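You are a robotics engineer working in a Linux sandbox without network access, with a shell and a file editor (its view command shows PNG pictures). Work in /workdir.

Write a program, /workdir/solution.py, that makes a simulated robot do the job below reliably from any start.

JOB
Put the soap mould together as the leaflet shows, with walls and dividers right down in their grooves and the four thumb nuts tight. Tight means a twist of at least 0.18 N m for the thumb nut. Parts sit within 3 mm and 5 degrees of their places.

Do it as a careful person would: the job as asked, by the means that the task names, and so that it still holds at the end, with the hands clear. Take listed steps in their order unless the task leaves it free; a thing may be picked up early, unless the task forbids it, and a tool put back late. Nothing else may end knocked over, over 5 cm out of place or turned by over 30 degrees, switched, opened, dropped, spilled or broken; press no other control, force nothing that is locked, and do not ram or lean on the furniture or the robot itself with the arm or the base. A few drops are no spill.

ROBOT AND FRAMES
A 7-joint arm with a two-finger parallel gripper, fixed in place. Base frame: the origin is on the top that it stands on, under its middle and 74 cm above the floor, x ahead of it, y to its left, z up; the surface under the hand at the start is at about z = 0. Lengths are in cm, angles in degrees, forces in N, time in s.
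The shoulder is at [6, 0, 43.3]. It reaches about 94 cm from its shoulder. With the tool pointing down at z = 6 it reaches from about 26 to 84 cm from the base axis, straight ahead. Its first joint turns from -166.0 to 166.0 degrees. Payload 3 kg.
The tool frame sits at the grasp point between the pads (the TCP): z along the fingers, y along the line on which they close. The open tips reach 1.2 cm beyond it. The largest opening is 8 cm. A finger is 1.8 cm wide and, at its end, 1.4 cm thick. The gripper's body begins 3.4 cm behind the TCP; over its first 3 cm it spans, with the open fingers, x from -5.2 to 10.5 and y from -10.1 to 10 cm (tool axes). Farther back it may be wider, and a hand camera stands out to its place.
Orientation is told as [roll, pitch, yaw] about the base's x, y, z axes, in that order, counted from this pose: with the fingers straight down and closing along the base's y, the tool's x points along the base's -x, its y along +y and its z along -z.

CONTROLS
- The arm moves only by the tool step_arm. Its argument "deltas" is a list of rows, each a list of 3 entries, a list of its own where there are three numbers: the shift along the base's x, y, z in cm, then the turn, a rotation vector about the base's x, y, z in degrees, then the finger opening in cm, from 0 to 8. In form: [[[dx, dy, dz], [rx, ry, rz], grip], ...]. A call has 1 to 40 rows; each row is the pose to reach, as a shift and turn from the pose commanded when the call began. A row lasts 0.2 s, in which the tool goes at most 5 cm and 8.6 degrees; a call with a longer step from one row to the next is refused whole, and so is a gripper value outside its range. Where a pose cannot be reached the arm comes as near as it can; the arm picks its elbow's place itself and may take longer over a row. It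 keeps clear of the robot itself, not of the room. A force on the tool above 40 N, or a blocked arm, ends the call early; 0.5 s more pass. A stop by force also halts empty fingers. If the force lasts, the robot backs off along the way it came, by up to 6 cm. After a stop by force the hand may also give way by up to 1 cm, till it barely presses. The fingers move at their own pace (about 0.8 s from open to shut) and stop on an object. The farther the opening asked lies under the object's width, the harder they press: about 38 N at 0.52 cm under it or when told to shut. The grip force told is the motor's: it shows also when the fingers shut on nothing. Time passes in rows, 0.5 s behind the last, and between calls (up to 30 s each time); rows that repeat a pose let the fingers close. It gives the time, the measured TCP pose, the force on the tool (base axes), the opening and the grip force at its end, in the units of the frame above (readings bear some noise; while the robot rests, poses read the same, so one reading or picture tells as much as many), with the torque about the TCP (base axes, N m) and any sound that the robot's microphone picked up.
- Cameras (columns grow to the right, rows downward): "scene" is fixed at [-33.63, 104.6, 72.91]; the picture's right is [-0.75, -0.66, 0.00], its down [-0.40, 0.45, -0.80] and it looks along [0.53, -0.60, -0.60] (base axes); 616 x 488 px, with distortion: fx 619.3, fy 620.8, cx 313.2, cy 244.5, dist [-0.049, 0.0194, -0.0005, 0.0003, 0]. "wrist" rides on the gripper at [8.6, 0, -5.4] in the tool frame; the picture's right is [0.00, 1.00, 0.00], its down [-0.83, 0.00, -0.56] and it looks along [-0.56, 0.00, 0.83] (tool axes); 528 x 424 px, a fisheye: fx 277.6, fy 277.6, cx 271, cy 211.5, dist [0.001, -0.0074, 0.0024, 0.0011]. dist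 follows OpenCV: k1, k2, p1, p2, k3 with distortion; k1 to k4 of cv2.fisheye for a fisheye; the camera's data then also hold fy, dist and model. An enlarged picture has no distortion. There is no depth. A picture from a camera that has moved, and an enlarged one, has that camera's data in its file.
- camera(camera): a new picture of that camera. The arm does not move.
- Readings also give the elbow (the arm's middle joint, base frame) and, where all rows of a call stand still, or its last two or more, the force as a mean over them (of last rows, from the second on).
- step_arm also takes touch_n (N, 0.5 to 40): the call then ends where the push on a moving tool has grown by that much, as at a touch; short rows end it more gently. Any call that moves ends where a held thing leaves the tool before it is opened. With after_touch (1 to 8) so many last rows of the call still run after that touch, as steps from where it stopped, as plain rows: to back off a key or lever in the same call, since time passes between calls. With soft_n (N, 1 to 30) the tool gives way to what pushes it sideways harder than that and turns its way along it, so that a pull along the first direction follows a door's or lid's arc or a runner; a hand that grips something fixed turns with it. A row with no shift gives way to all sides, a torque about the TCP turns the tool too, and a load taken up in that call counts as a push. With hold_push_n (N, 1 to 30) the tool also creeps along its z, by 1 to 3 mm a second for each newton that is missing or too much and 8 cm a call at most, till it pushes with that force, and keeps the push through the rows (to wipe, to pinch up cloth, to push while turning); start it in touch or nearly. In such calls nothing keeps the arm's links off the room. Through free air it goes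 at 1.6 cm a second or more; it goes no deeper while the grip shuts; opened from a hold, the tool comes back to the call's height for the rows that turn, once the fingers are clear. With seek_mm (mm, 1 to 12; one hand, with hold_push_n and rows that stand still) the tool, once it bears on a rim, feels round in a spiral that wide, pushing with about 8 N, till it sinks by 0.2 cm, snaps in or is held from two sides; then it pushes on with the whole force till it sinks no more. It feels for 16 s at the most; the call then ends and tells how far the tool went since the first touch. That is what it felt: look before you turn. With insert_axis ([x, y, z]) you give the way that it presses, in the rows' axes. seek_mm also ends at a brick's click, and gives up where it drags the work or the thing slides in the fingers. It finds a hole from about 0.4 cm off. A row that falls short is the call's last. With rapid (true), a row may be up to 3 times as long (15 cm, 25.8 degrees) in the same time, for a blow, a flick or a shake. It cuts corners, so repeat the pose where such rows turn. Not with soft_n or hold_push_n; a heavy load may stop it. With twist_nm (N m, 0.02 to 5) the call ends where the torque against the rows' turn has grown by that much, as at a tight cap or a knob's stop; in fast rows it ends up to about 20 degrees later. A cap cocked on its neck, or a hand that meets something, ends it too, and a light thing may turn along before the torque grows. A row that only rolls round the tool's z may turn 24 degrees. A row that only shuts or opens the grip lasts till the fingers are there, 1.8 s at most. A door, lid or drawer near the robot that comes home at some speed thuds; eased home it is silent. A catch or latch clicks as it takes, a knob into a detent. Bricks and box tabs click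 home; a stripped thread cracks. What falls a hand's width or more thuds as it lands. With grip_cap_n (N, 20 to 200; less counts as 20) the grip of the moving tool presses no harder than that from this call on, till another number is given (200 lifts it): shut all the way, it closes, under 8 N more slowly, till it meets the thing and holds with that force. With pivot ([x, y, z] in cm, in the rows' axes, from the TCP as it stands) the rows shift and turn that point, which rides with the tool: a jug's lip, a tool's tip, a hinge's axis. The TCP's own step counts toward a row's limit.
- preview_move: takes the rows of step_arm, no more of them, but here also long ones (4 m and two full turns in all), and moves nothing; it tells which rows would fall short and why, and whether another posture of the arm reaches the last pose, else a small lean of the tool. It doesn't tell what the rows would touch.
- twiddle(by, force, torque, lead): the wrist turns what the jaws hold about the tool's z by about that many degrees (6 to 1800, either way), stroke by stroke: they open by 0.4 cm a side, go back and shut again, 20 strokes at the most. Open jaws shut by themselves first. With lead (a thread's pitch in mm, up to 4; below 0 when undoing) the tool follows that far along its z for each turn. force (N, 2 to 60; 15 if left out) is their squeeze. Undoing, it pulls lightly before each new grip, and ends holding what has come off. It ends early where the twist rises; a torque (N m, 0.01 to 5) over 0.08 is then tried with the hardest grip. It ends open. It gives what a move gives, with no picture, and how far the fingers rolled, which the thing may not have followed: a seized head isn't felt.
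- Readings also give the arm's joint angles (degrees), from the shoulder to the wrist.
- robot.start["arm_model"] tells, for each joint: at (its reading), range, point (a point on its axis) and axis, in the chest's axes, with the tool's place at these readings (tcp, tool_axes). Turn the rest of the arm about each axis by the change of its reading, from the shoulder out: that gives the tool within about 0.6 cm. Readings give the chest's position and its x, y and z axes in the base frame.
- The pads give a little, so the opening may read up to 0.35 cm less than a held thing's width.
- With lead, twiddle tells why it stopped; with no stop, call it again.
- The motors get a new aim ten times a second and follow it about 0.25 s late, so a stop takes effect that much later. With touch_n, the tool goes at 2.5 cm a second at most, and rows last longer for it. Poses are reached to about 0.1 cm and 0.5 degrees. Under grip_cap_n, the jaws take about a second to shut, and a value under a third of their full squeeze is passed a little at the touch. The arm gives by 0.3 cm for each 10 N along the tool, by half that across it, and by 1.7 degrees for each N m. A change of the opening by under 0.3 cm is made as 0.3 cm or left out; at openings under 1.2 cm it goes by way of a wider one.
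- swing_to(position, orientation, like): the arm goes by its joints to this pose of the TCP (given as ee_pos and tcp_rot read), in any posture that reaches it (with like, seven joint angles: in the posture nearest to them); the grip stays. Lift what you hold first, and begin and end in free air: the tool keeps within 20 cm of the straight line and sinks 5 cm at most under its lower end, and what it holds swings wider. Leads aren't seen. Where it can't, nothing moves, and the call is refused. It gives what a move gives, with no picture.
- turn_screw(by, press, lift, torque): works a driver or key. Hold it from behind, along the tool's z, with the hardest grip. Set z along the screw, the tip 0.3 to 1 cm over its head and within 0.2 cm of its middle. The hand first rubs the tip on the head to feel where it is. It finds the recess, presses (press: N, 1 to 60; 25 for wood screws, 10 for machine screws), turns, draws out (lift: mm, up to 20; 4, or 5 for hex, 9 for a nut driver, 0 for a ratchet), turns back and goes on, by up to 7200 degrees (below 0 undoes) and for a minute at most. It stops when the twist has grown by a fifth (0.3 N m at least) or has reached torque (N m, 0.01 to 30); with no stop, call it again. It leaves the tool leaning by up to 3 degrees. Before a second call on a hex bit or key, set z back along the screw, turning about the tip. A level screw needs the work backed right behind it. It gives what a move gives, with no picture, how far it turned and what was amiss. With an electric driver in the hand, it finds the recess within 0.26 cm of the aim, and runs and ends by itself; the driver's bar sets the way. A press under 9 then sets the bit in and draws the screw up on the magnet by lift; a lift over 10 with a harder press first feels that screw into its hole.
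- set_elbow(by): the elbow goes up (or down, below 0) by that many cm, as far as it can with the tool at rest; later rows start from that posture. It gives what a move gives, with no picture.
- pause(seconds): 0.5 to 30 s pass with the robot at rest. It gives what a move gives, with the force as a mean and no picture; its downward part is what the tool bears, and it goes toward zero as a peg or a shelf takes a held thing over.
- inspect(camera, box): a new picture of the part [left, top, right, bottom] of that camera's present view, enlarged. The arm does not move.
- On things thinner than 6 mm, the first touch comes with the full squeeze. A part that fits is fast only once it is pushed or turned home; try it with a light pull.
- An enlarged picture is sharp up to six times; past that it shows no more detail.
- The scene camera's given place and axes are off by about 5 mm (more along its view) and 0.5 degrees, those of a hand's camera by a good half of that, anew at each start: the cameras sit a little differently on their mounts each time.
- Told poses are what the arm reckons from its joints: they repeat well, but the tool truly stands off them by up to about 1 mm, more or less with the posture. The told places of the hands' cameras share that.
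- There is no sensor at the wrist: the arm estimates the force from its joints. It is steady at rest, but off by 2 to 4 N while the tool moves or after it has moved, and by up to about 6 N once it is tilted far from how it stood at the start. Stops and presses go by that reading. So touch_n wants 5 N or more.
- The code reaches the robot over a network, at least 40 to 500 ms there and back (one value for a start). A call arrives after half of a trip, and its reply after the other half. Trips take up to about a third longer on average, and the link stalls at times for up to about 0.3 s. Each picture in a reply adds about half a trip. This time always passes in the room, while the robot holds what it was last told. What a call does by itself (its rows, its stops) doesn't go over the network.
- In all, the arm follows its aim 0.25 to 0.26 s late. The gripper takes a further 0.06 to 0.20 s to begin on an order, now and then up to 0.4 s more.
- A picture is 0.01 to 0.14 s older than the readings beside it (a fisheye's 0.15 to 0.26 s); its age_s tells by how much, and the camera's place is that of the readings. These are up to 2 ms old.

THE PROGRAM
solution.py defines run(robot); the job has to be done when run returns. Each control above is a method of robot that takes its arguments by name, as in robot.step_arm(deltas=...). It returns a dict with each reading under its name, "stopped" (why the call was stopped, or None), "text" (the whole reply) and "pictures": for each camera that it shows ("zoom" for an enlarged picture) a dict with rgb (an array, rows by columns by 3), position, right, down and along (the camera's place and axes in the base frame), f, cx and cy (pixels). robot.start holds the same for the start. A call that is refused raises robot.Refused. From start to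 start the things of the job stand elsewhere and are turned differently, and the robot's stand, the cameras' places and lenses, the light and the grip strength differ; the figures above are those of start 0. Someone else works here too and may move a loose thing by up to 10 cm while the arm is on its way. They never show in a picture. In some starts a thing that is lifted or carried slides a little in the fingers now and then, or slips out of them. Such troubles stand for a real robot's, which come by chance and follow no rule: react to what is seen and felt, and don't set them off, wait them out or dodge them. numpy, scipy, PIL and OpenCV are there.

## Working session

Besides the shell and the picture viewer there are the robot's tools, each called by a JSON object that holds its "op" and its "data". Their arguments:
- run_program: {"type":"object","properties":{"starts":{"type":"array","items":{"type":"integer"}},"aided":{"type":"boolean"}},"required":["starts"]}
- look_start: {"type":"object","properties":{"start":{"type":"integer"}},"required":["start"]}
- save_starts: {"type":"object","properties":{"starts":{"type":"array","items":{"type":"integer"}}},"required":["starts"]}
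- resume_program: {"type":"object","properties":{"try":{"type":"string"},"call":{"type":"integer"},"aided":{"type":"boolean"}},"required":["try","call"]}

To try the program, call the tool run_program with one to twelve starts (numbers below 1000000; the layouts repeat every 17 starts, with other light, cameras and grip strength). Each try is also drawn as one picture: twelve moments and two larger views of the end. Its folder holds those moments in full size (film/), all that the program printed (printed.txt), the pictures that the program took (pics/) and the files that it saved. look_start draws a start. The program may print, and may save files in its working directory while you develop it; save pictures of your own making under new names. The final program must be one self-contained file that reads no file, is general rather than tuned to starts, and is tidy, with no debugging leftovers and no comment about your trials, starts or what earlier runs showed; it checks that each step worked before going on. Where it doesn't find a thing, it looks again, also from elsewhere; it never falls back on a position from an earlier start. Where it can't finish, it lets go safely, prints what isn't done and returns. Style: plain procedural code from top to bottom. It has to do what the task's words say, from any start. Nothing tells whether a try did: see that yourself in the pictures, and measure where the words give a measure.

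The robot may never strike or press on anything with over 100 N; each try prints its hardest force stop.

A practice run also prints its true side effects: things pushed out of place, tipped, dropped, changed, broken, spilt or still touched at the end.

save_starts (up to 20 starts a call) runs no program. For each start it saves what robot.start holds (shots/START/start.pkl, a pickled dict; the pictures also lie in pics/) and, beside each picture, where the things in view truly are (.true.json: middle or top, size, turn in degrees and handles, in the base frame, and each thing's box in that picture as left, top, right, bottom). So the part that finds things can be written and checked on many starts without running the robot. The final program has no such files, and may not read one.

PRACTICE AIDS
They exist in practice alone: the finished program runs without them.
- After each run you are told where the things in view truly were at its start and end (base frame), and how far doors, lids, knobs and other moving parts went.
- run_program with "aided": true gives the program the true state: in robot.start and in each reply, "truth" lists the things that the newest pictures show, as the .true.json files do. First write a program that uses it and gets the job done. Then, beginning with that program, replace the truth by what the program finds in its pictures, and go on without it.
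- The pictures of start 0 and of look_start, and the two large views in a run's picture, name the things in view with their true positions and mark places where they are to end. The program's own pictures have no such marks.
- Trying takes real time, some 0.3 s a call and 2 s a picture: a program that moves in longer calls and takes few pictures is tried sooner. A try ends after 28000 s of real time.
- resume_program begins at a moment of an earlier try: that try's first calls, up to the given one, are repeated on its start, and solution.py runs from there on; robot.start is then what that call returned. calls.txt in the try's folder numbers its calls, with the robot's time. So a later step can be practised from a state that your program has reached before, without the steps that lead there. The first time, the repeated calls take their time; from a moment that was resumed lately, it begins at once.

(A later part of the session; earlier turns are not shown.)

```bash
            part.pose = frame @ inv(S.base) @ part.pose
        set_base(frame)
    for part in S.fitted:
        if part.kind is not NUT:
            others = part_boxes([other for other in S.fitted if other is not part]) + list(blockers)
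            frame, quality = fit([view], part.kind, part.pose, np.minimum(flat, (0.1, 0.1, 1, 1, 1, 0.4)), others, reaches)
            if quality > 0.5:
                part.pose = frame


def look_at_mould():
    go_to_lookout(apply(S.base, [0, 0, 4.5]), 18.0, heading(S.base[:, 1]), 0.52)
    view = look()
    remeasure_mould(view, 0.2)
    return view


# ---------------------------------------------------------------- the loose parts

def of_kind(parts, kind):
    return [part for part in parts if part.kind is kind]


def missing(kind):
    return kind.count - len(of_kind(S.loose + S.fitted, kind))


def forget(part):
    S.loose = [other for other in S.loose if other is not part]


def within_work(point):
    u, v, _ = apply(inv(S.base), point)
    return abs(u) < 62 and -42 < v < 22 and not any(np.linalg.norm(point[:2] - spot) < 1.5 for spot in S.false_spots)


def sightings(views, kind):
    """Where the views show a part of this kind that is not yet known, the likeliest first."""
    known = S.loose + S.fitted
    found = []
    if kind in (BAR, NUT):
        masks = S.screens + part_boxes(known, 0.8) + [box(S.base, (-14.2, -9.5, -2), (14.2, 9.5, 0))]
    else:
        masks = S.screens
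    for view in views:
        if kind is NUT:
            found += [(score, pose(point), view) for score, point in dark_spots(view, 2.4, masks)]
            continue
        for score, frame in strips(view, kind, BOARD_TOP + kind.size[2] - 0.2 * (kind is BAR), masks):
            leeway = (0.7, 0.5, 0.6, 8, 4, 2) if kind is BAR else (0.5, 0.3, 0.4, 0.01, 0.01, 2)
            better, quality = fit([view], kind, frame, leeway)
            if score > 0.7 and (kind is BAR or quality > 0.55):
                found.append((score + 0.5 * quality, frame if kind is BAR else better, view))
    found = [item for item in found if within_work(item[1][:3, 3])]
    if kind is NUT:
        found = [(sum(other for other, near, _ in found if apart(frame, near) < 1.8) + score, frame, view)
                 for score, frame, view in found]
    return [(frame, view) for _, frame, view in sorted(found, key=lambda item: -item[0])]


def note_parts(views, kinds):
    for kind in kinds:
        for frame, view in sightings(views, kind) if missing(kind) else []:
            if missing(kind) and not any(overlap(kind, frame, part.kind, part.pose) for part in S.loose + S.fitted):
                S.loose.append(Record(kind=kind, pose=frame))
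                if kind in (SIDE, END):
                    S.loose[-1].pose = grooves_right([view], kind, frame)


def search(kinds, views=(), near=None):
    """Looks from one place after another till no part of these kinds is missing."""
    places = [(-31, -2), (31, -2), (0, -19), (-44, -6), (44, -6), (-20, -22), (20, -22), (0, 0), (0, -30), (-24, 6), (24, 6)]
    points = apply(S.base, [(u, v, 0) for u, v in places])
    if near is not None:
        points = [near] + sorted(points, key=lambda point: np.linalg.norm(point - near))
    views = list(views)
    for number, point in enumerate(points):
        try:
            go_to_lookout(point, 26.0, None, 0.4)
        except Trouble:
            continue
        views.append(look())
        if near is not None or number >= 2:
            note_parts(views, kinds)
            views = []
            if not any(missing(kind) for kind in kinds):
                return


def note_racks():
    """The thin parts stand between low blocks on the board."""
    for part in S.loose:
        if part.kind in (END, LONG, SHORT):
            length, width, height = part.kind.size
            S.racks.append(box(part.pose, (1.5 - length / 2, -width / 2 - 1.1, -height), (length / 2 - 1.5, width / 2 + 1.1, 1.2 - height)))
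    set_base(S.base)


def grooves_right(views, kind, frame):
    """The pose, turned end for end if the grooves show on its other side."""
    spots = np.array([(place + along, kind.size[1] / 2 - share * depth, 0) for place, width, depth in kind.notches
                      for along in (-0.1, 0.1) for share in (0.4, 0.6)])
    lead = 0.0
    for view in views:
        places = apply(frame, [spots, spots * [1, -1, 1]])
        pixels = project(view, places)
        shown = (in_picture(view, pixels) & ~hidden(view, places, view.hand)).all(0)
        tint = np.log(np.maximum(colours(view, pixels) @ LIKENESS[kind.stuff], 0) + 10)
        lead += ((tint[1] - tint[0]) * shown).sum()
    return frame if lead >= 0 else frame @ level((0, 0, 0), 180)


def measure_standing(part):
    """Measures a wall or divider from above, looking along it."""
    kind, yaw = part.kind, heading(part.pose[:, 0])
    tools = [hand_down([*part.pose[:2, 3], TRAVEL_Z], yaw + spin) for spin in (0, 180)]
    go_to_lookout(part.pose[:3, 3], 15.5, heading(min(tools, key=posture_change)[:, 1]) - 90, 0.6)
    view = look()
    frame = level([*part.pose[:2, 3], ground(part.pose[:3, 3]) + kind.size[2]], yaw)
    frame = settle([view], kind, frame, [(0.9, 0.3), (0.9, 0.15), (0, 1), (0, 1), (0, 1), (3, 1.5)])
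    for _ in range(2):
        frame, quality = fit([view], kind, frame, (0.6, 0.2, 0.02, 0.01, 0.05, 1.5))
        if kind in (SIDE, END):
            frame = grooves_right([view], kind, frame)
    return frame, quality, view


def measure_bar(part):
    """Measures a bar, which may lie tilted on the board's edge, from both of its sides."""
    yaw, middle = heading(part.pose[:, 0]), np.array([*part.pose[:2, 3], 2.0])
    go_to_lookout(middle, 21.0, None, 0.45)
    views = [look()]
    go_to_lookout(middle, 21.0, yaw + 90 if (views[0].pose[:3, 3] - middle) @ part.pose[:3, 1] > 0 else yaw - 90, 0.45, views[0])
    views.append(look())
    blockers = S.screens + part_boxes([other for other in S.loose + S.fitted if other is not part])
    frame = settle(views, BAR, level(middle, yaw), [(1.2, 0.4), (1.2, 0.3), (0.8, 0.8), (0, 1), (0, 1), (4, 2)], blockers)
    starts = [(0, 0), (0, 6), (0, -6), (20, 0), (-20, 0), (10, 4), (10, -4), (-10, 4), (-10, -4)]
    frame, quality = max((fit(views, BAR, nudged(frame, (0, 0, 0, roll, pitch, 0)), (0.6, 0.5, 0.6, 8, 4, 2), blockers)
                          for roll, pitch in starts), key=lambda result: result[1])
    flat = level([*frame[:2, 3], ground(frame[:3, 3]) + BAR.size[2]], heading(frame[:, 0]))
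    flat, flat_quality = fit(views, BAR, flat, ON_FLAT, blockers)
    if flat_quality > quality - 0.04:
        frame, quality = flat, flat_quality
    return frame, quality, views[-1]


def hull_mask(pixels, shape):
    mask = np.zeros(shape, np.uint8)
    cv2.fillConvexPoly(mask, cv2.convexHull(np.round(pixels * 16).astype(np.int32)), 255, cv2.LINE_AA, 4)
    return mask.astype(np.float32) / 255


def nut_rims():
    return [np.array([(*corner, -height) for corner in ring(radius) for height in heights]) for radius, heights in
            ((KNOB_RADIUS, (0, KNOB_HEIGHT)), (COLLAR_RADIUS, (KNOB_HEIGHT, NUT.size[2])))]


def nut_likeness(view, frames, middle):
    """For each way a nut may rest, a map of how well it fits the view at each level shift from a point."""
    grain, span = 0.08, 26
    flat, valid, _ = plan_view(view, middle, 56 * grain, grain)
    red, blue = (cv2.GaussianBlur(flat[..., channel], (0, 0), 0.8) for channel in (0, 2))
    shade, tint = np.log(red + 6), (red - blue) / (red + 12)
    limit = (np.percentile(shade[28:-28, 28:-28], 8) + np.percentile(shade, 55)) / 2
    black = np.clip((limit - shade) / 0.2, -1, 1) * valid
    brass = np.clip((tint - 0.25) / 0.12, -1, 1) * valid
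    lens, maps = view.pose[:3, 3], []
    for frame in frames:
        masks = []
        for rim in nut_rims():
            points = apply(frame, rim)
            points = lens + (points - lens) * ((middle[2] - lens[2]) / (points[:, 2:] - lens[2]))
            masks.append(hull_mask((points - middle)[:, :2] / grain + 56 - span, (113 - 2 * span,) * 2))
        knob, collar = masks
        if apply(inv(frame), lens)[2] < -KNOB_HEIGHT:
            knob = knob * (1 - collar)
        else:
            collar = collar * (1 - knob)
        maps.append(cv2.matchTemplate(black.astype(np.float32), knob, cv2.TM_CCORR) +
                    0.4 * cv2.matchTemplate(brass.astype(np.float32), collar, cv2.TM_CCORR))
    return np.array(maps) * grain ** 2, (np.arange(2 * span + 1) - span) * grain


def nut_pose(views, middle):
    """The pose in which a nut near a point best fits the views, and how well it does."""
    floors = np.unique(ground(middle + np.c_[ring(1.8, 8), np.zeros(8)]))
    rests = [(0, 0), (180, 0)] + list(itertools.product((70, 90), range(0, 360, 15)))
    frames = []
    for floor, (lean, yaw) in itertools.product(floors, rests):
        frame = level((0, 0, 0), yaw) @ pose(axes=turn([0, lean, 0])) @ pose([0, 0, KNOB_HEIGHT / 2])
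        frames.append(shifted(frame, [*middle[:2], floor - apply(frame, np.vstack(nut_rims()))[:, 2].min()]))
    results = [nut_likeness(view, frames, np.array([*middle[:2], floors.mean() + 1.3])) for view in views]
    total, shifts = sum(maps for maps, _ in results) / len(views), results[0][1]
    index, row, column = np.unravel_index(total.argmax(), total.shape)
    return shifted(frames[index], [shifts[column], shifts[row], 0]), total.max() / 5.5


def measure_nut(part):
    """Measures a nut from two sides: where it is, and whether it stands, lies or is upside down."""
    middle, views = np.array([*apply(part.pose, [0, 0, -KNOB_HEIGHT / 2])[:2], 2.0]), []
    for lead in (0.5, 0.15):
        go_to_lookout(middle, 20.0, None, lead, views[0] if views else None)
        views.append(look_closely(middle, 5.0))
    frame, quality = nut_pose(views, middle)
    if tilt(frame) < 1:
        frame, _ = fit(views, NUT, frame, (0.1, 0.1, 0.02, 1, 1, 0.01), reaches=(0.15, 0.1))
    return frame, quality, views[-1]


def locate(kind):
    """A loose part of this kind, freshly measured from close by."""
    near = None
    for _ in range(8):
        if not of_kind(S.loose, kind):
            search([kind], near=S.base[:3, 3] if near is None else near)
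        if not of_kind(S.loose, kind):
            S.false_spots = []
            continue
        part = max(of_kind(S.loose, kind), key=lambda other: (other is S.last, other.pose[1, 3]))
        measure = measure_nut if kind is NUT else measure_bar if kind is BAR else measure_standing
        frame, quality, _ = measure(part)
        trace("located", kind.name, frame, quality)
        if quality > (0.7 if kind.stuff in ("wood", "blue") else 0.45):
            part.pose, S.last = frame, part
            return part
        forget(part)
        near = part.pose[:3, 3]
        S.false_spots.append(near[:2])
    raise Trouble(f"no {kind.name} is to be found")


E
cat > src/60_handle.py <<'E'
# ---------------------------------------------------------------- choosing how to take a part

def way_in(tool, opening, skip=None):
    """The poses by which the hand comes down to a low pose, or None if they are not all free."""
    if not reachable(tool):
        return None
    low = shifted(tool, 1.5 * unit(UP - tool[:3, 1] * tool[2, 1]))
    before = low @ pose([0, 0, -2.5])
    top = overhead(before)
    if top is None or not reachable(before):
        return None
    way = line(top, before, 2.0) + line(before, low, 1.3)
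    return [top, before, low] if all(clearance(step, opening, skip) > 0.2 for step in way) else None


def straight_holds(part):
    """Ways to take a wall, divider or bar across its width, the handiest first.

    Each is the tool's pose in the part's frame, and whether the part can be fitted in that hold.
    """
    kind, opening = part.kind, part.kind.size[1] + 1.4
    reach = kind.size[0] / 2 - 1.0
    options = itertools.product((0, -0.3, 0.3, -0.65, 0.65, -1, 1), (0, -12, 12, -25, 25, 38),
                                (0, -5, 5, -10, 10, -15, 15, -21, 21, -28, 28) if kind is BAR else (0,), (0, 180))
    for share, pitch, roll, side in sorted(options, key=lambda o: 3 * abs(o[0]) + abs(o[1]) / 15 + abs(o[2]) / 2.5):
        hold = level((0, 0, 0), side) @ pose([share * reach - kind.offset, 0, 0], DOWN @ turn([roll, 0, 0]) @ turn([0, pitch, 0]))
        corners = [[(x, y, TIP) for x in (-0.6, 0.6)] for y in (-kind.size[1] / 2, kind.size[1] / 2)]
        bites = -apply(hold, corners)[..., 2].min(1)
        if not reachable(part.pose @ hold):
            continue
        for bite in np.arange(kind.depth + TIP + (bites[1] != bites[0]) * 0.3, 0.4, -0.1):
            sunk = shifted(hold, UP * (bites.max() - bite))
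            least = bites.min() - bites.max() + bite
            if least < min(0.4 * kind.size[2], 1.2):
                break
            if clearance(part.pose @ sunk, opening) > 0.09:
                yield sunk, roll == 0 and abs(share) < 0.5 and abs(pitch) < 20 and least > 0.7
                break


def nut_holds(nut):
    """Ways to take a nut by its knob, those that best let it be stood upright first."""
    axis, middle = nut.pose[:3, 2], apply(nut.pose, [0, 0, -KNOB_HEIGHT / 2])
    across = heading(S.base[:, 0])
    if abs(axis[2]) > 0.8:
        yaws = [(across + spin, 0.3 * abs(np.sin(np.radians(spin)))) for spin in range(0, 360, 15)]
    else:
        yaws = [(heading(axis) + side + spin, abs(spin) / 4) for side in (0, 180) for spin in (0, -12, 12, -24, 24)]
    options = []
    for (yaw, cost), lean in itertools.product(yaws, (0, -10, 10, -20, 20, -28, 30, 38, 44, 50)):
        tool = leaning(middle, yaw, lean)
        needed = upright_lean(tool[:3, :3].T @ axis)
        cost += abs(needed - np.clip(needed, -30, 46)) / 5 + (abs(lean) + abs(needed)) / 30 + (lean / 50) ** 4
        options.append((cost, tool, lean == 0 and axis[2] > 0.9))
    for _, tool, ready in sorted(options, key=lambda option: option[0]):
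        for lift in (0, 0.2, 0.4, 0.6, 0.75, 0.9, 1.05):
            if clearance(shifted(tool, UP * lift), NUT.size[1] + 1.2, nut) > 0.1:
                yield inv(nut.pose) @ shifted(tool, UP * lift), ready and lift < 0.8
                break


def leaning(place, yaw, lean):
    """The tool leaning about its closing line; a lean above zero lifts its camera."""
    return hand_down(place, yaw) @ pose(axes=turn([0, lean, 0]))


def upright_lean(axis):
    """The lean at which an axis, given in the tool frame, points up."""
    return np.degrees(np.arctan2(axis[0], -axis[2]))


def squared(in_hand):
    """A part's pose in the hand once the pads have centred it and turned it square to them."""
    up = unit(in_hand[:3, 2] * [1, 0, 1])
    side = np.array([0, np.sign(in_hand[1, 1]) or 1.0, 0])
    return pose(in_hand[:3, 3] * [1, 0, 1], np.array([np.cross(side, up), side, up]).T)


def free_seats(kind):
    """Where a part of this kind may still go, from the measured base and the grooves that take it."""
    height = kind.size[2]
    if kind is SIDE:
        seats = [level((0, v * STUD_V, height), 90 + 90 * v) for v in (1, -1)]
    elif kind is END:
        seats = [level((9.6 * u, 0, height), 90 * u) for u in (1, -1)]
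    elif kind is BAR:
        seats = [level((STUD_U * u, 0, SIDE.size[2] + height), yaw) for u in (1, -1) for yaw in (90, -90)]
    elif kind is NUT:
        seats = [pose((STUD_U * u, STUD_V * v, STUD_HEIGHT - kind.entry + height))
                 for u, v in ((1, 1), (-1, -1), (1, -1), (-1, 1))]
    else:
        seats = [level((0, 0, height), yaw + 90 * (kind is SHORT)) for yaw in (0, 180)]
    seats = [S.base @ seat for seat in seats]
    seats = [seat for seat in seats if all(apart(seat, part.pose) > 2 for part in of_kind(S.fitted, kind))]
    return [in_grooves(kind, seat) for seat in seats] if kind in (END, LONG, SHORT) else seats


def in_grooves(kind, seat):
    grooves = np.array([apply(part.pose, [place, part.kind.size[1] / 2 - depth, 0])
                        for part in S.fitted if part.kind.stuff == "wood" for place, _, depth in part.kind.notches])
    a, b = (grooves[np.linalg.norm(grooves - apply(seat, [end * kind.size[0] / 2, 0, 0]), axis=1).argmin()] for end in (-1, 1))
    middle = (a + b) / 2
    if kind is SHORT:
        middle += (of_kind(S.fitted, LONG)[0].pose[:3, 3] - middle) / 3
    return level([*middle[:2], seat[2, 3]], heading(b - a))


def usable_seat(kind, in_hand):
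    """The first free seat that the hand can bring a part to, or None."""
    for seat in sorted(free_seats(kind), key=lambda seat: apart(seat, S.last.pose)):
        tool = seat @ inv(in_hand)
        if clearance(tool, kind.size[1] + 1.0, S.last) > 0 and reachable(tool) and reachable(shifted(tool, UP * (TRAVEL_Z - tool[2, 3]))):
            return seat
    return None


def plan_grasp(part):
    """A hold that lets the part be fitted, or else one to lay it down better; with the way to it."""
    opening, stopgap, tried = part.kind.size[1] + 1.3, None, 0
    for hold, ready in nut_holds(part) if part.kind is NUT else straight_holds(part):
        tried += stopgap is not None
        if tried > 12:
            break
        if not ready and stopgap is not None:
            continue
        ready = ready and (part.kind is NUT or usable_seat(part.kind, inv(hold)) is not None)
        way = way_in(part.pose @ hold, opening, part)
        if way is not None and ready:
            return hold, way, True
        if way is not None and stopgap is None:
            stopgap = hold, way, False
    if stopgap is None:
        raise Trouble(f"the {part.kind.name} cannot be reached")
    return stopgap


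# ---------------------------------------------------------------- taking, holding and laying down

def pick(part, hold, way):
    """Takes a part and lifts it to travelling height."""
    kind = part.kind
    rise()
    set_fingers(min(8.0, kind.size[1] + 1.3))
    travel(way[0])
    S.way_out = way[::-1]
    if not move(way[1]):
        raise Trouble("the way down is blocked")
    confirm_place(part)
    tool = part.pose @ hold
    arrived = run_rows(line(S.aim, shifted(tool, way[2][:3, 3] - part.pose[:3, 3] + part.pose[:3, 3] - tool[:3, 3]), 0.5) + line(way[2], tool, 0.3), touch_n=7)
    if not arrived and np.linalg.norm(S.aim[:3, 3] - tool[:3, 3]) > 0.35:
        raise Trouble(f"the fingers met something on the way to the {kind.name}")
    set_fingers(0.0)
    S.held, view = part, look()
    part.in_hand = inv(view.tool) @ part.pose
    if kind is NUT:
        knob = apply(part.in_hand, [0, 0, -KNOB_HEIGHT / 2]) * [1, 0, 1]
        part.in_hand = pose(knob, squared(part.in_hand)[:3, :3]) @ pose([0, 0, KNOB_HEIGHT / 2])
    else:
        part.in_hand = squared(part.in_hand)
    forget(part)
    check_width(part)
    if kind is not NUT:
        frame, quality = fit([view], kind, view.tool @ part.in_hand, (0.04, 0.08, 0.02, 0.01, 0.1, 0.05), reaches=(0.15, 0.1))
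        trace("gripped", inv(part.in_hand) @ inv(view.tool) @ frame, quality)
        if quality > 0.5:
            part.in_hand = inv(view.tool) @ frame
    rise()
    check_width(part)


def confirm_place(part):
    """A last look from just above a part, which someone may have moved."""
    view = look()
    frame, quality = fit([view], part.kind, part.pose, (0.1, 0.1, 0.03, 0.3, 0.3, 0.5), reaches=(0.25, 0.12))
    trace("confirm", inv(part.pose) @ frame, quality)
    if quality < 0.3:
        raise Trouble(f"the {part.kind.name} is not where it was")
    if quality > 0.6:
        part.pose = frame


def check_width(part):
    """Makes sure that the fingers still have the part between them."""
    width, wanted = S.reading["gripper_width"], part.kind.size[1] - 0.15 * (part.kind is NUT)
    if not max(0.12, wanted - 0.4) < width < wanted + 0.4:
        raise Trouble(f"the {part.kind.name} is not in the fingers")


def check_hold(part):
    """Looks at the part in the hand and notes if it has slid; gives the view and whether it has."""
    view, kind = look(), part.kind
    check_width(part)
    if kind is NUT:
        return view, False
    results = []
    for drop, pitch in itertools.product((0, 0.7, 1.4, 2.1) if kind is not BAR else (0, 0.5), (0, -5, 5, -12, 12)):
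        guess = view.tool @ pose([0, 0, drop], turn([0, pitch, 0])) @ part.in_hand
        frame, quality = fit([view], kind, guess, (0.15, 0.02, 0.5, 0.01, 3, 0.05), reaches=(0.3, 0.12, 0.06))
        results.append((quality + 0.08 * (not results), inv(view.tool) @ frame))
    quality, in_hand = max(results, key=lambda result: result[0])
    change = inv(part.in_hand) @ in_hand
    slid = quality > 0.5 and (abs(change[2, 3]) > 0.25 or tilt(change) > 1.8)
    trace("held", change, quality, slid)
    if slid:
        part.in_hand = in_hand
    return view, slid


def free_spots(kind):
    """Level poses for a part on free stretches of the board, the nearest and roomiest first."""
    low = [(into, half) for into, half in obstacles() if (half[:2] < 30).all()]
    spots = []
    for u, v, yaw in itertools.product(range(-37, 38, 2), np.arange(-16.5, 10, 1.5), (0,) if kind is NUT else (0, 90)):
        frame = S.base @ level((u, v, BOARD[1][2] + kind.size[2]), yaw)
        reach = np.linalg.norm(frame[:2, 3] - SHOULDER)
        if 33 < reach < 68:
            length, width, height = kind.size
            foot = apply(frame, box_points((-length / 2 - 1, -width / 2 - 1, -height), (length / 2 + 1, width / 2 + 1, -height), 1.5))
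            room = gaps(foot + 0.8 * UP + [0, 0, 0], low)
            room = np.where(room == foot[:, 2] + 0.8, 9, room).min()
            if room > 0.4 and (ground(foot) == BOARD_TOP).all():
                spots.append((apart(frame, S.aim) / 12 - min(room, 3) + abs(reach - 48) / 8 + max(0, v) / 3, frame))
    return [frame for _, frame in sorted(spots, key=lambda spot: spot[0])]


def resting_tools(part):
    """Tool poses that would put the held part down on a free spot, a nut as nearly upright as it can."""
    spots = free_spots(part.kind)
    if part.kind is not NUT:
        for spot, side in itertools.product(spots[:40], (0, 180)):
            yield spot @ level((0, 0, 0), side) @ inv(part.in_hand)
        return
    needed, rims = upright_lean(part.in_hand[:3, 2]), apply(part.in_hand, np.vstack(nut_rims()))
    for share in (1, 0.9, 0.8, 0.5, 0):
        for spot, spin in itertools.product(spots[:40:4], range(0, 360, 30)):
            tool = leaning([*spot[:2, 3], 0], heading(S.aim[:, 1]) - 90 + spin, share * np.clip(needed, -33, 50))
            yield shifted(tool, UP * (BOARD_TOP - apply(tool, rims)[:, 2].min()))


def lower_to_board(part):
    """Brings the held part down on a free spot of the board."""
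    opening = part.kind.size[1] + 1.0
    for tool in resting_tools(part):
        for lift in (0, 0.25, 0.5):
            way = clearance(shifted(tool, UP * lift), opening) > 0.02 and way_in(shifted(tool, UP * lift), opening)
            if way:
                travel(way[0])
                S.way_out = way[::-1]
                check_width(part)
                if move(way[1]):
                    run_rows(line(S.aim, way[2], 0.5) + line(way[2], shifted(tool, UP * (lift or -0.4)), 0.15), touch_n=6)
                return
    raise Trouble(f"there is no room to put the {part.kind.name} down")


def release(part):
    """Opens the fingers and notes where the part is left."""
    part.pose = S.aim @ part.in_hand
    set_fingers(min(8.0, max(part.kind.size[1], S.reading["gripper_width"]) + 1.0))
    S.held = None


def lay_down(part):
    lower_to_board(part)
    release(part)
    S.loose.append(part)
    rise()


def grip_afresh(part):
    """Stands a part that has slid on the board, and takes it again at the proper depth without leaving it."""
    kind = part.kind
    lower_to_board(part)
    frame = S.aim @ part.in_hand
    frame = level([*frame[:2, 3], BOARD_TOP + kind.size[2]], heading(frame[:, 0]))
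    set_fingers(kind.size[1] + 0.4)
    along = apply(inv(frame), S.aim[:3, 3])[0]
    tool = hand_down(apply(frame, [along, 0, -kind.depth]), heading(S.aim[:, 1]) - 90)
    move(tool, stride=0.4, touch_n=7)
    set_fingers(0.0)
    view = look()
    check_width(part)
    guess = settle([view], kind, view.tool @ squared(inv(view.tool) @ frame), [(0.8, 0.1)] + [(0, 1)] * 5)
    frame, _ = fit([view], kind, guess, (0.3, 0.08, 0.02, 0.01, 0.1, 0.05), reaches=(0.3, 0.1))
    part.in_hand, S.way_out = inv(view.tool) @ frame, []
    rise()


E
cat > src/70_job.py <<'E'
# ---------------------------------------------------------------- fitting walls, dividers and bars

def search_offsets(step):
    """Level offsets to try, from none outward."""
    yield from [np.zeros(3)] * 2
    for radius, count in ((1, 4), (1.5, 8), (2.6, 10)):
        for angle in (np.arange(count) * (count // 2 + 1 if count > 4 else 1)) * 360 / count:
            yield step * radius * level_way(angle)


def nearest_seat(kind, seat):
    return min(free_seats(kind), key=lambda other: np.linalg.norm(other - seat))


def insert(part):
    """Lowers the held part into its seat, feeling for the way in."""
    kind = part.kind
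    for _ in range(4):
        if check_hold(part)[1] and not well_held(part):
            grip_afresh(part)
        else:
            break
    seat = usable_seat(kind, part.in_hand)
    if seat is None:
        raise Trouble(f"the {kind.name} cannot be brought to its place in this hold")

    def over(height, offset=np.zeros(3)):
        return shifted(seat @ pose(offset) @ inv(part.in_hand), UP * height)

    travel(over(max(kind.entry + 2.5, TRAVEL_Z - over(0)[2, 3])))
    check_width(part)
    for number, offset in enumerate(search_offsets(0.08)):
        if number % 5 == 0:
            if number == 0:
                check_hold(part)
            move(over(kind.entry + 1.2), touch_n=8)
            view, _ = check_hold(part)
            remeasure_mould(view, 0.05, [part_box(kind, view.tool @ part.in_hand)])
            seat = nearest_seat(kind, seat)
        move(over(kind.entry + 0.4, offset))
        if move(over(kind.entry - 0.7, offset), stride=0.1, touch_n=5):
            run_rows(line(S.aim, over(0.4, offset), 0.4) + line(over(0.4, offset), over(-0.4, offset), 0.1), touch_n=9)
        check_width(part)
        short = S.aim[2, 3] - over(0)[2, 3]
        if abs(short) > 0.17 and check_hold(part)[1]:
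            short = S.aim[2, 3] - over(0)[2, 3]
        trace("tap", number, round(short, 2))
        if abs(short) < 0.22:
            return seat
        move(shifted(S.aim, UP * (over(kind.entry + 0.4)[2, 3] - S.aim[2, 3])), stride=1.0)
    raise Trouble(f"the {kind.name} does not go in")


def well_held(part):
    """Whether a part hangs straight enough and deep enough in the fingers to be fitted as it is."""
    tips = apply(inv(part.in_hand), [0, 0, TIP])
    return tips[2] < -min(1.3, 0.55 * part.kind.size[2]) and abs(upright_lean(part.in_hand[:3, 2]) - part.lean) < 2.5


def seated(kind, view):
    """The pose of a part that the view shows right down in a free seat, or None."""
    blockers = part_boxes(S.fitted)
    for seat in free_seats(kind):
        frame, quality = fit([view], kind, seat, (0.1, 0.1, 0.2, 0.01, 0.7, 0.4), blockers, (0.25, 0.12, 0.1))
        change = inv(seat) @ frame
        trace("seated?", change, quality)
        if quality > 0.6 and np.linalg.norm(change[:3, 3]) < 0.3 and tilt(change) < 1.5:
            return fit([view], kind, seat, (0.1, 0.1, 0.003, 0.01, 0.01, 0.4), blockers, (0.2, 0.1))[0]
    return None


def fit_part(kind):
    """Takes one wall, divider or bar to its seat; tells whether it is there now."""
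    part = locate(kind)
    hold, way, ready = plan_grasp(part)
    trace("plan", hold, ready)
    pick(part, hold, way)
    part.lean = upright_lean(part.in_hand[:3, 2])
    if not ready:
        lay_down(part)
        return False
    insert(part)
    release(part)
    return note_seated(kind)


def note_seated(kind):
    frame = seated(kind, look_at_mould())
    if frame is not None:
        S.fitted.append(Record(kind=kind, pose=frame))
    return frame is not None


# ---------------------------------------------------------------- the thumb nuts

def stud_under(seat):
    """The seat of a nut, set right by a close look at its stud from above."""
    tip = shifted(seat, UP * (NUT.entry - NUT.size[2]))
    go_to_lookout(tip[:3, 3], 12.0, None, 0.05)
    view = look_closely(tip[:3, 3], 1.5)
    guess = settle([view], STUD, tip, [(0.4, 0.05), (0.4, 0.05)] + [(0, 1)] * 4)
    frame, quality = fit([view], STUD, guess, (0.1, 0.1, 0.003, 0.01, 0.01, 0.01), reaches=(0.08, 0.05))
    trace("stud", inv(tip) @ frame, quality)
    return shifted(seat, frame[:3, 3] - tip[:3, 3]) if quality > 0.5 else seat


def turning_yaw(seat):
    """A yaw of the tool over a seat from which it can turn clockwise by more than half a turn."""
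    bearing = heading(seat[:2, 3] - SHOULDER)
    return bearing + 160


def start_nut(nut, seat):
    """Sets the held nut on its stud and turns it till a light pull finds the thread holding."""
    yaw = turning_yaw(seat)
    in_hand = nut.in_hand[:3, 3]

    def over(height, offset, spin=0.0):
        return hand_down(apply(seat, offset) + UP * height, yaw - spin) @ pose(-in_hand)

    travel(over(TRAVEL_Z + 0.5 - seat[2, 3] + in_hand[2] * -1, np.zeros(3)))
    for number, offset in enumerate(itertools.islice(search_offsets(0.12), 1, 10)):
        check_width(nut)
        move(over(NUT.entry + 1.2, offset))
        move(over(-0.2, offset), stride=0.1, touch_n=5)
        height = S.aim[2, 3] - over(0, offset)[2, 3]
        check_width(nut)
        if height < 0.25:
            continue
        run_rows([over(height, offset, spin) for spin in range(10, 231, 10)], hold_push_n=5)
        S.aim = over(S.aim[2, 3] - over(0, offset)[2, 3], offset, 230)
        before = S.aim[2, 3]
        move(shifted(S.aim, UP * 0.6), stride=0.1, touch_n=7)
        trace("nut start", number, round(height, 2), round(before - over(0, offset)[2, 3], 2), round(S.aim[2, 3] - before, 2))
        check_width(nut)
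        if S.aim[2, 3] - before < 0.35:
            return shifted(seat @ pose(offset), UP * (NUT.entry - 0.12))
        move(shifted(S.aim, UP * 1.0))
        swing(over(NUT.entry + 2.5, offset), 0)
    raise Trouble("the thumb nut does not take the thread")


def tighten(frame):
    """Runs the nut whose top is at this pose down and tight; tells whether its twist was reached."""
    set_fingers(NUT.size[1] + 1.2)
    move(hand_down(frame[:3, 3] - 0.5 * UP, heading(S.aim[:, 1]) - 90), stride=0.5, touch_n=8)
    rolled = 0.0
    for torque in (0.25,) * 8:
        seated_by_now = rolled > 360 * (10 * NUT.entry / THREAD_LEAD + 1)
        S.reading = S.robot.twiddle(by=90 if seated_by_now else 900, lead=THREAD_LEAD, torque=0.215 if seated_by_now else torque)
        S.aim, S.opening = measured(), S.reading["gripper_width"]
        rolled += S.reading["fingers rolled"]
        trace("twiddle", S.reading["fingers rolled"], S.reading["ee_pos"], S.reading["stopped"])
        if "rose to the torque" in str(S.reading["stopped"]):
            return True
    return False


def fit_nut():
    """Takes one nut to its stud and tightens it; tells whether it is tight now."""
    seat = stud_under(free_seats(NUT)[0])
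    while True:
        nut = locate(NUT)
        hold, way, ready = plan_grasp(nut)
        trace("plan", nut.pose @ hold, ready)
        pick(nut, hold, way)
        if ready:
            break
        lay_down(nut)
        S.turns += 1
        if S.turns > 12:
            raise Trouble("the thumb nut cannot be stood upright")
    frame = start_nut(nut, seat)
    S.held = None
    tight = tighten(frame)
    S.fitted.append(Record(kind=NUT, pose=seat, tight=tight))
    return tight


# ---------------------------------------------------------------- the job

def prepare(robot):
    S.robot, S.reading = robot, robot.start
    S.model, S.chest = robot.start["arm_model"], np.array(robot.start["chest position"])
    S.aim, S.opening, S.way_out, S.held, S.last = measured(), 8.0, [], None, None
    S.body_points = np.vstack([box_points(low, high, 1.4) for low, high in HAND_BOXES] +
                              [[(x, y, z) for x, z in CAMERA_OUTLINE for y in (-1.4, 0, 1.4)]])
    S.fixtures, S.racks, S.loose, S.fitted, S.false_spots, S.turns = [box(pose(), *STAND)], [], [], [], [], 0
    S.mount, S.lens_error = pose(LENS, turn([0, -34.18, 0]) @ turn([0, 0, 90])), pose()


def recover(kind):
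    """After a mishap: puts down what is still held, and sees whether a lost part fell into its seat."""
    part = S.held
    if part is not None and S.reading["gripper_width"] > 0.12 and S.opening == 0:
        lay_down(part)
    elif part is not None:
        S.held = None
        rise()
        if kind is not NUT and note_seated(kind):
            return
        S.loose.append(part)
    rise()


def run(robot):
    prepare(robot)
    try:
        search(KIT, find_base()[1:])
        note_racks()
        for part in S.loose:
            trace("stock", part.kind.name, part.pose)
        for kind in KIT:
            tries = 0
            while len(of_kind(S.fitted, kind)) < kind.count:
                tries += 1
                if tries > 4 * kind.count + 4:
                    raise Trouble(f"too many tries with the {kind.name}")
                try:
                    fit_nut() if kind is NUT else fit_part(kind)
                except Trouble as trouble:
                    print(f"trying again: {trouble}")
                    recover(kind)
        print("The mould is put together.")
    except Trouble as trouble:
        print(f"Not finished: {trouble}")
    rise()
E
printf '\n\n' >> src/40_see.py
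cat > dev/hooks.py <<'E'


import pickle, time
np.set_printoptions(precision=2,suppress=True,legacy='1.25',linewidth=200)
LOG=[]; _wv=wrist_view; _run=run
def fmt(a):
    if isinstance(a,np.ndarray) and a.shape==(4,4):
        return str(a[:3,3].round(2))+str(Rotation.from_matrix(a[:3,:3]).as_euler('xyz',degrees=True).round(1))
    if isinstance(a,(float,np.floating)): return f'{a:.2f}'
    return str(a)
TR=open('trace.txt','w')
def trace(*a): print(f"{S.reading['t']:.0f} #{len(LOG)-1}",*map(fmt,a),file=TR,flush=True)
_print=print
def print(*a,**k):
    if 'file' not in k: trace('PRINT',*a)
    _print(*a,**k)
def wrist_view(picture):
    import sys,copy
    p=dict(picture); f=sys._getframe(1); names=[]
    while f and len(names)<3:
        if f.f_code.co_name not in('look','look_closely'): names.append(f.f_code.co_name)
        f=f.f_back
    p['tag']=names[0]; p['rep']={k:v for k,v in S.reading.items() if k not in('pictures','truth','arm_model')}; p['aim']=S.aim; p['truth']=S.truth
    p['state']=dict(lens=S.lens_error,base=getattr(S,'base',None),loose=[(q.kind.name,q.pose) for q in S.loose],fitted=[(q.kind.name,q.pose) for q in S.fitted],held=S.held and (S.held.kind.name,getattr(S.held,'in_hand',None)),racks=list(S.racks))
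    LOG.append(p); return _wv(picture)
class Spy:
    def __init__(s,r): s.r=r; s.start=r.start; s.Refused=r.Refused
    def __getattr__(s,n):
        def call(**k):
            out=getattr(s.r,n)(**k)
            if n in('camera','inspect'): S.truth=out.get('truth')
            if n in('step_arm','swing_to') and out['stopped'] and 'changed by as much' not in out['stopped']: trace('STOP',n,out['stopped'][:110],out['ee_pos'])
            return out
        return call
def run(robot):
    S.truth=None; t=time.time()
    try: _run(Spy(robot))
    finally:
        pickle.dump(LOG,open('log.pkl','wb')); trace('real time',round(time.time()-t),'cpu',round(time.process_time()))
E
cat > mk.sh <<'E'
#!/bin/bash
cd /workdir; cat src/*.py dev/hooks.py > solution.py; python3 -m py_compile solution.py && wc -l solution.py
E
chmod +x mk.sh; ./mk.sh; python3 - <<'E'
exec(open('/workdir/dev/off.py').read())
offline(); print(S.mount[:3,:3], turn([0,-34.18,0])@turn([0,0,90]))
t=leaning([0,0,0],0,30); print(apply(t,LENS), upright_lean(t[:3,:3].T@UP))
E
```

```text
1526 solution.py
[[-0.   -0.83 -0.56]
 [ 1.   -0.   -0.  ]
 [-0.   -0.56  0.83]] [[ 0.   -0.83 -0.56]
 [ 1.    0.    0.  ]
 [ 0.   -0.56  0.83]]
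[-4.73  0.    9.  ] 29.999999999999996
```

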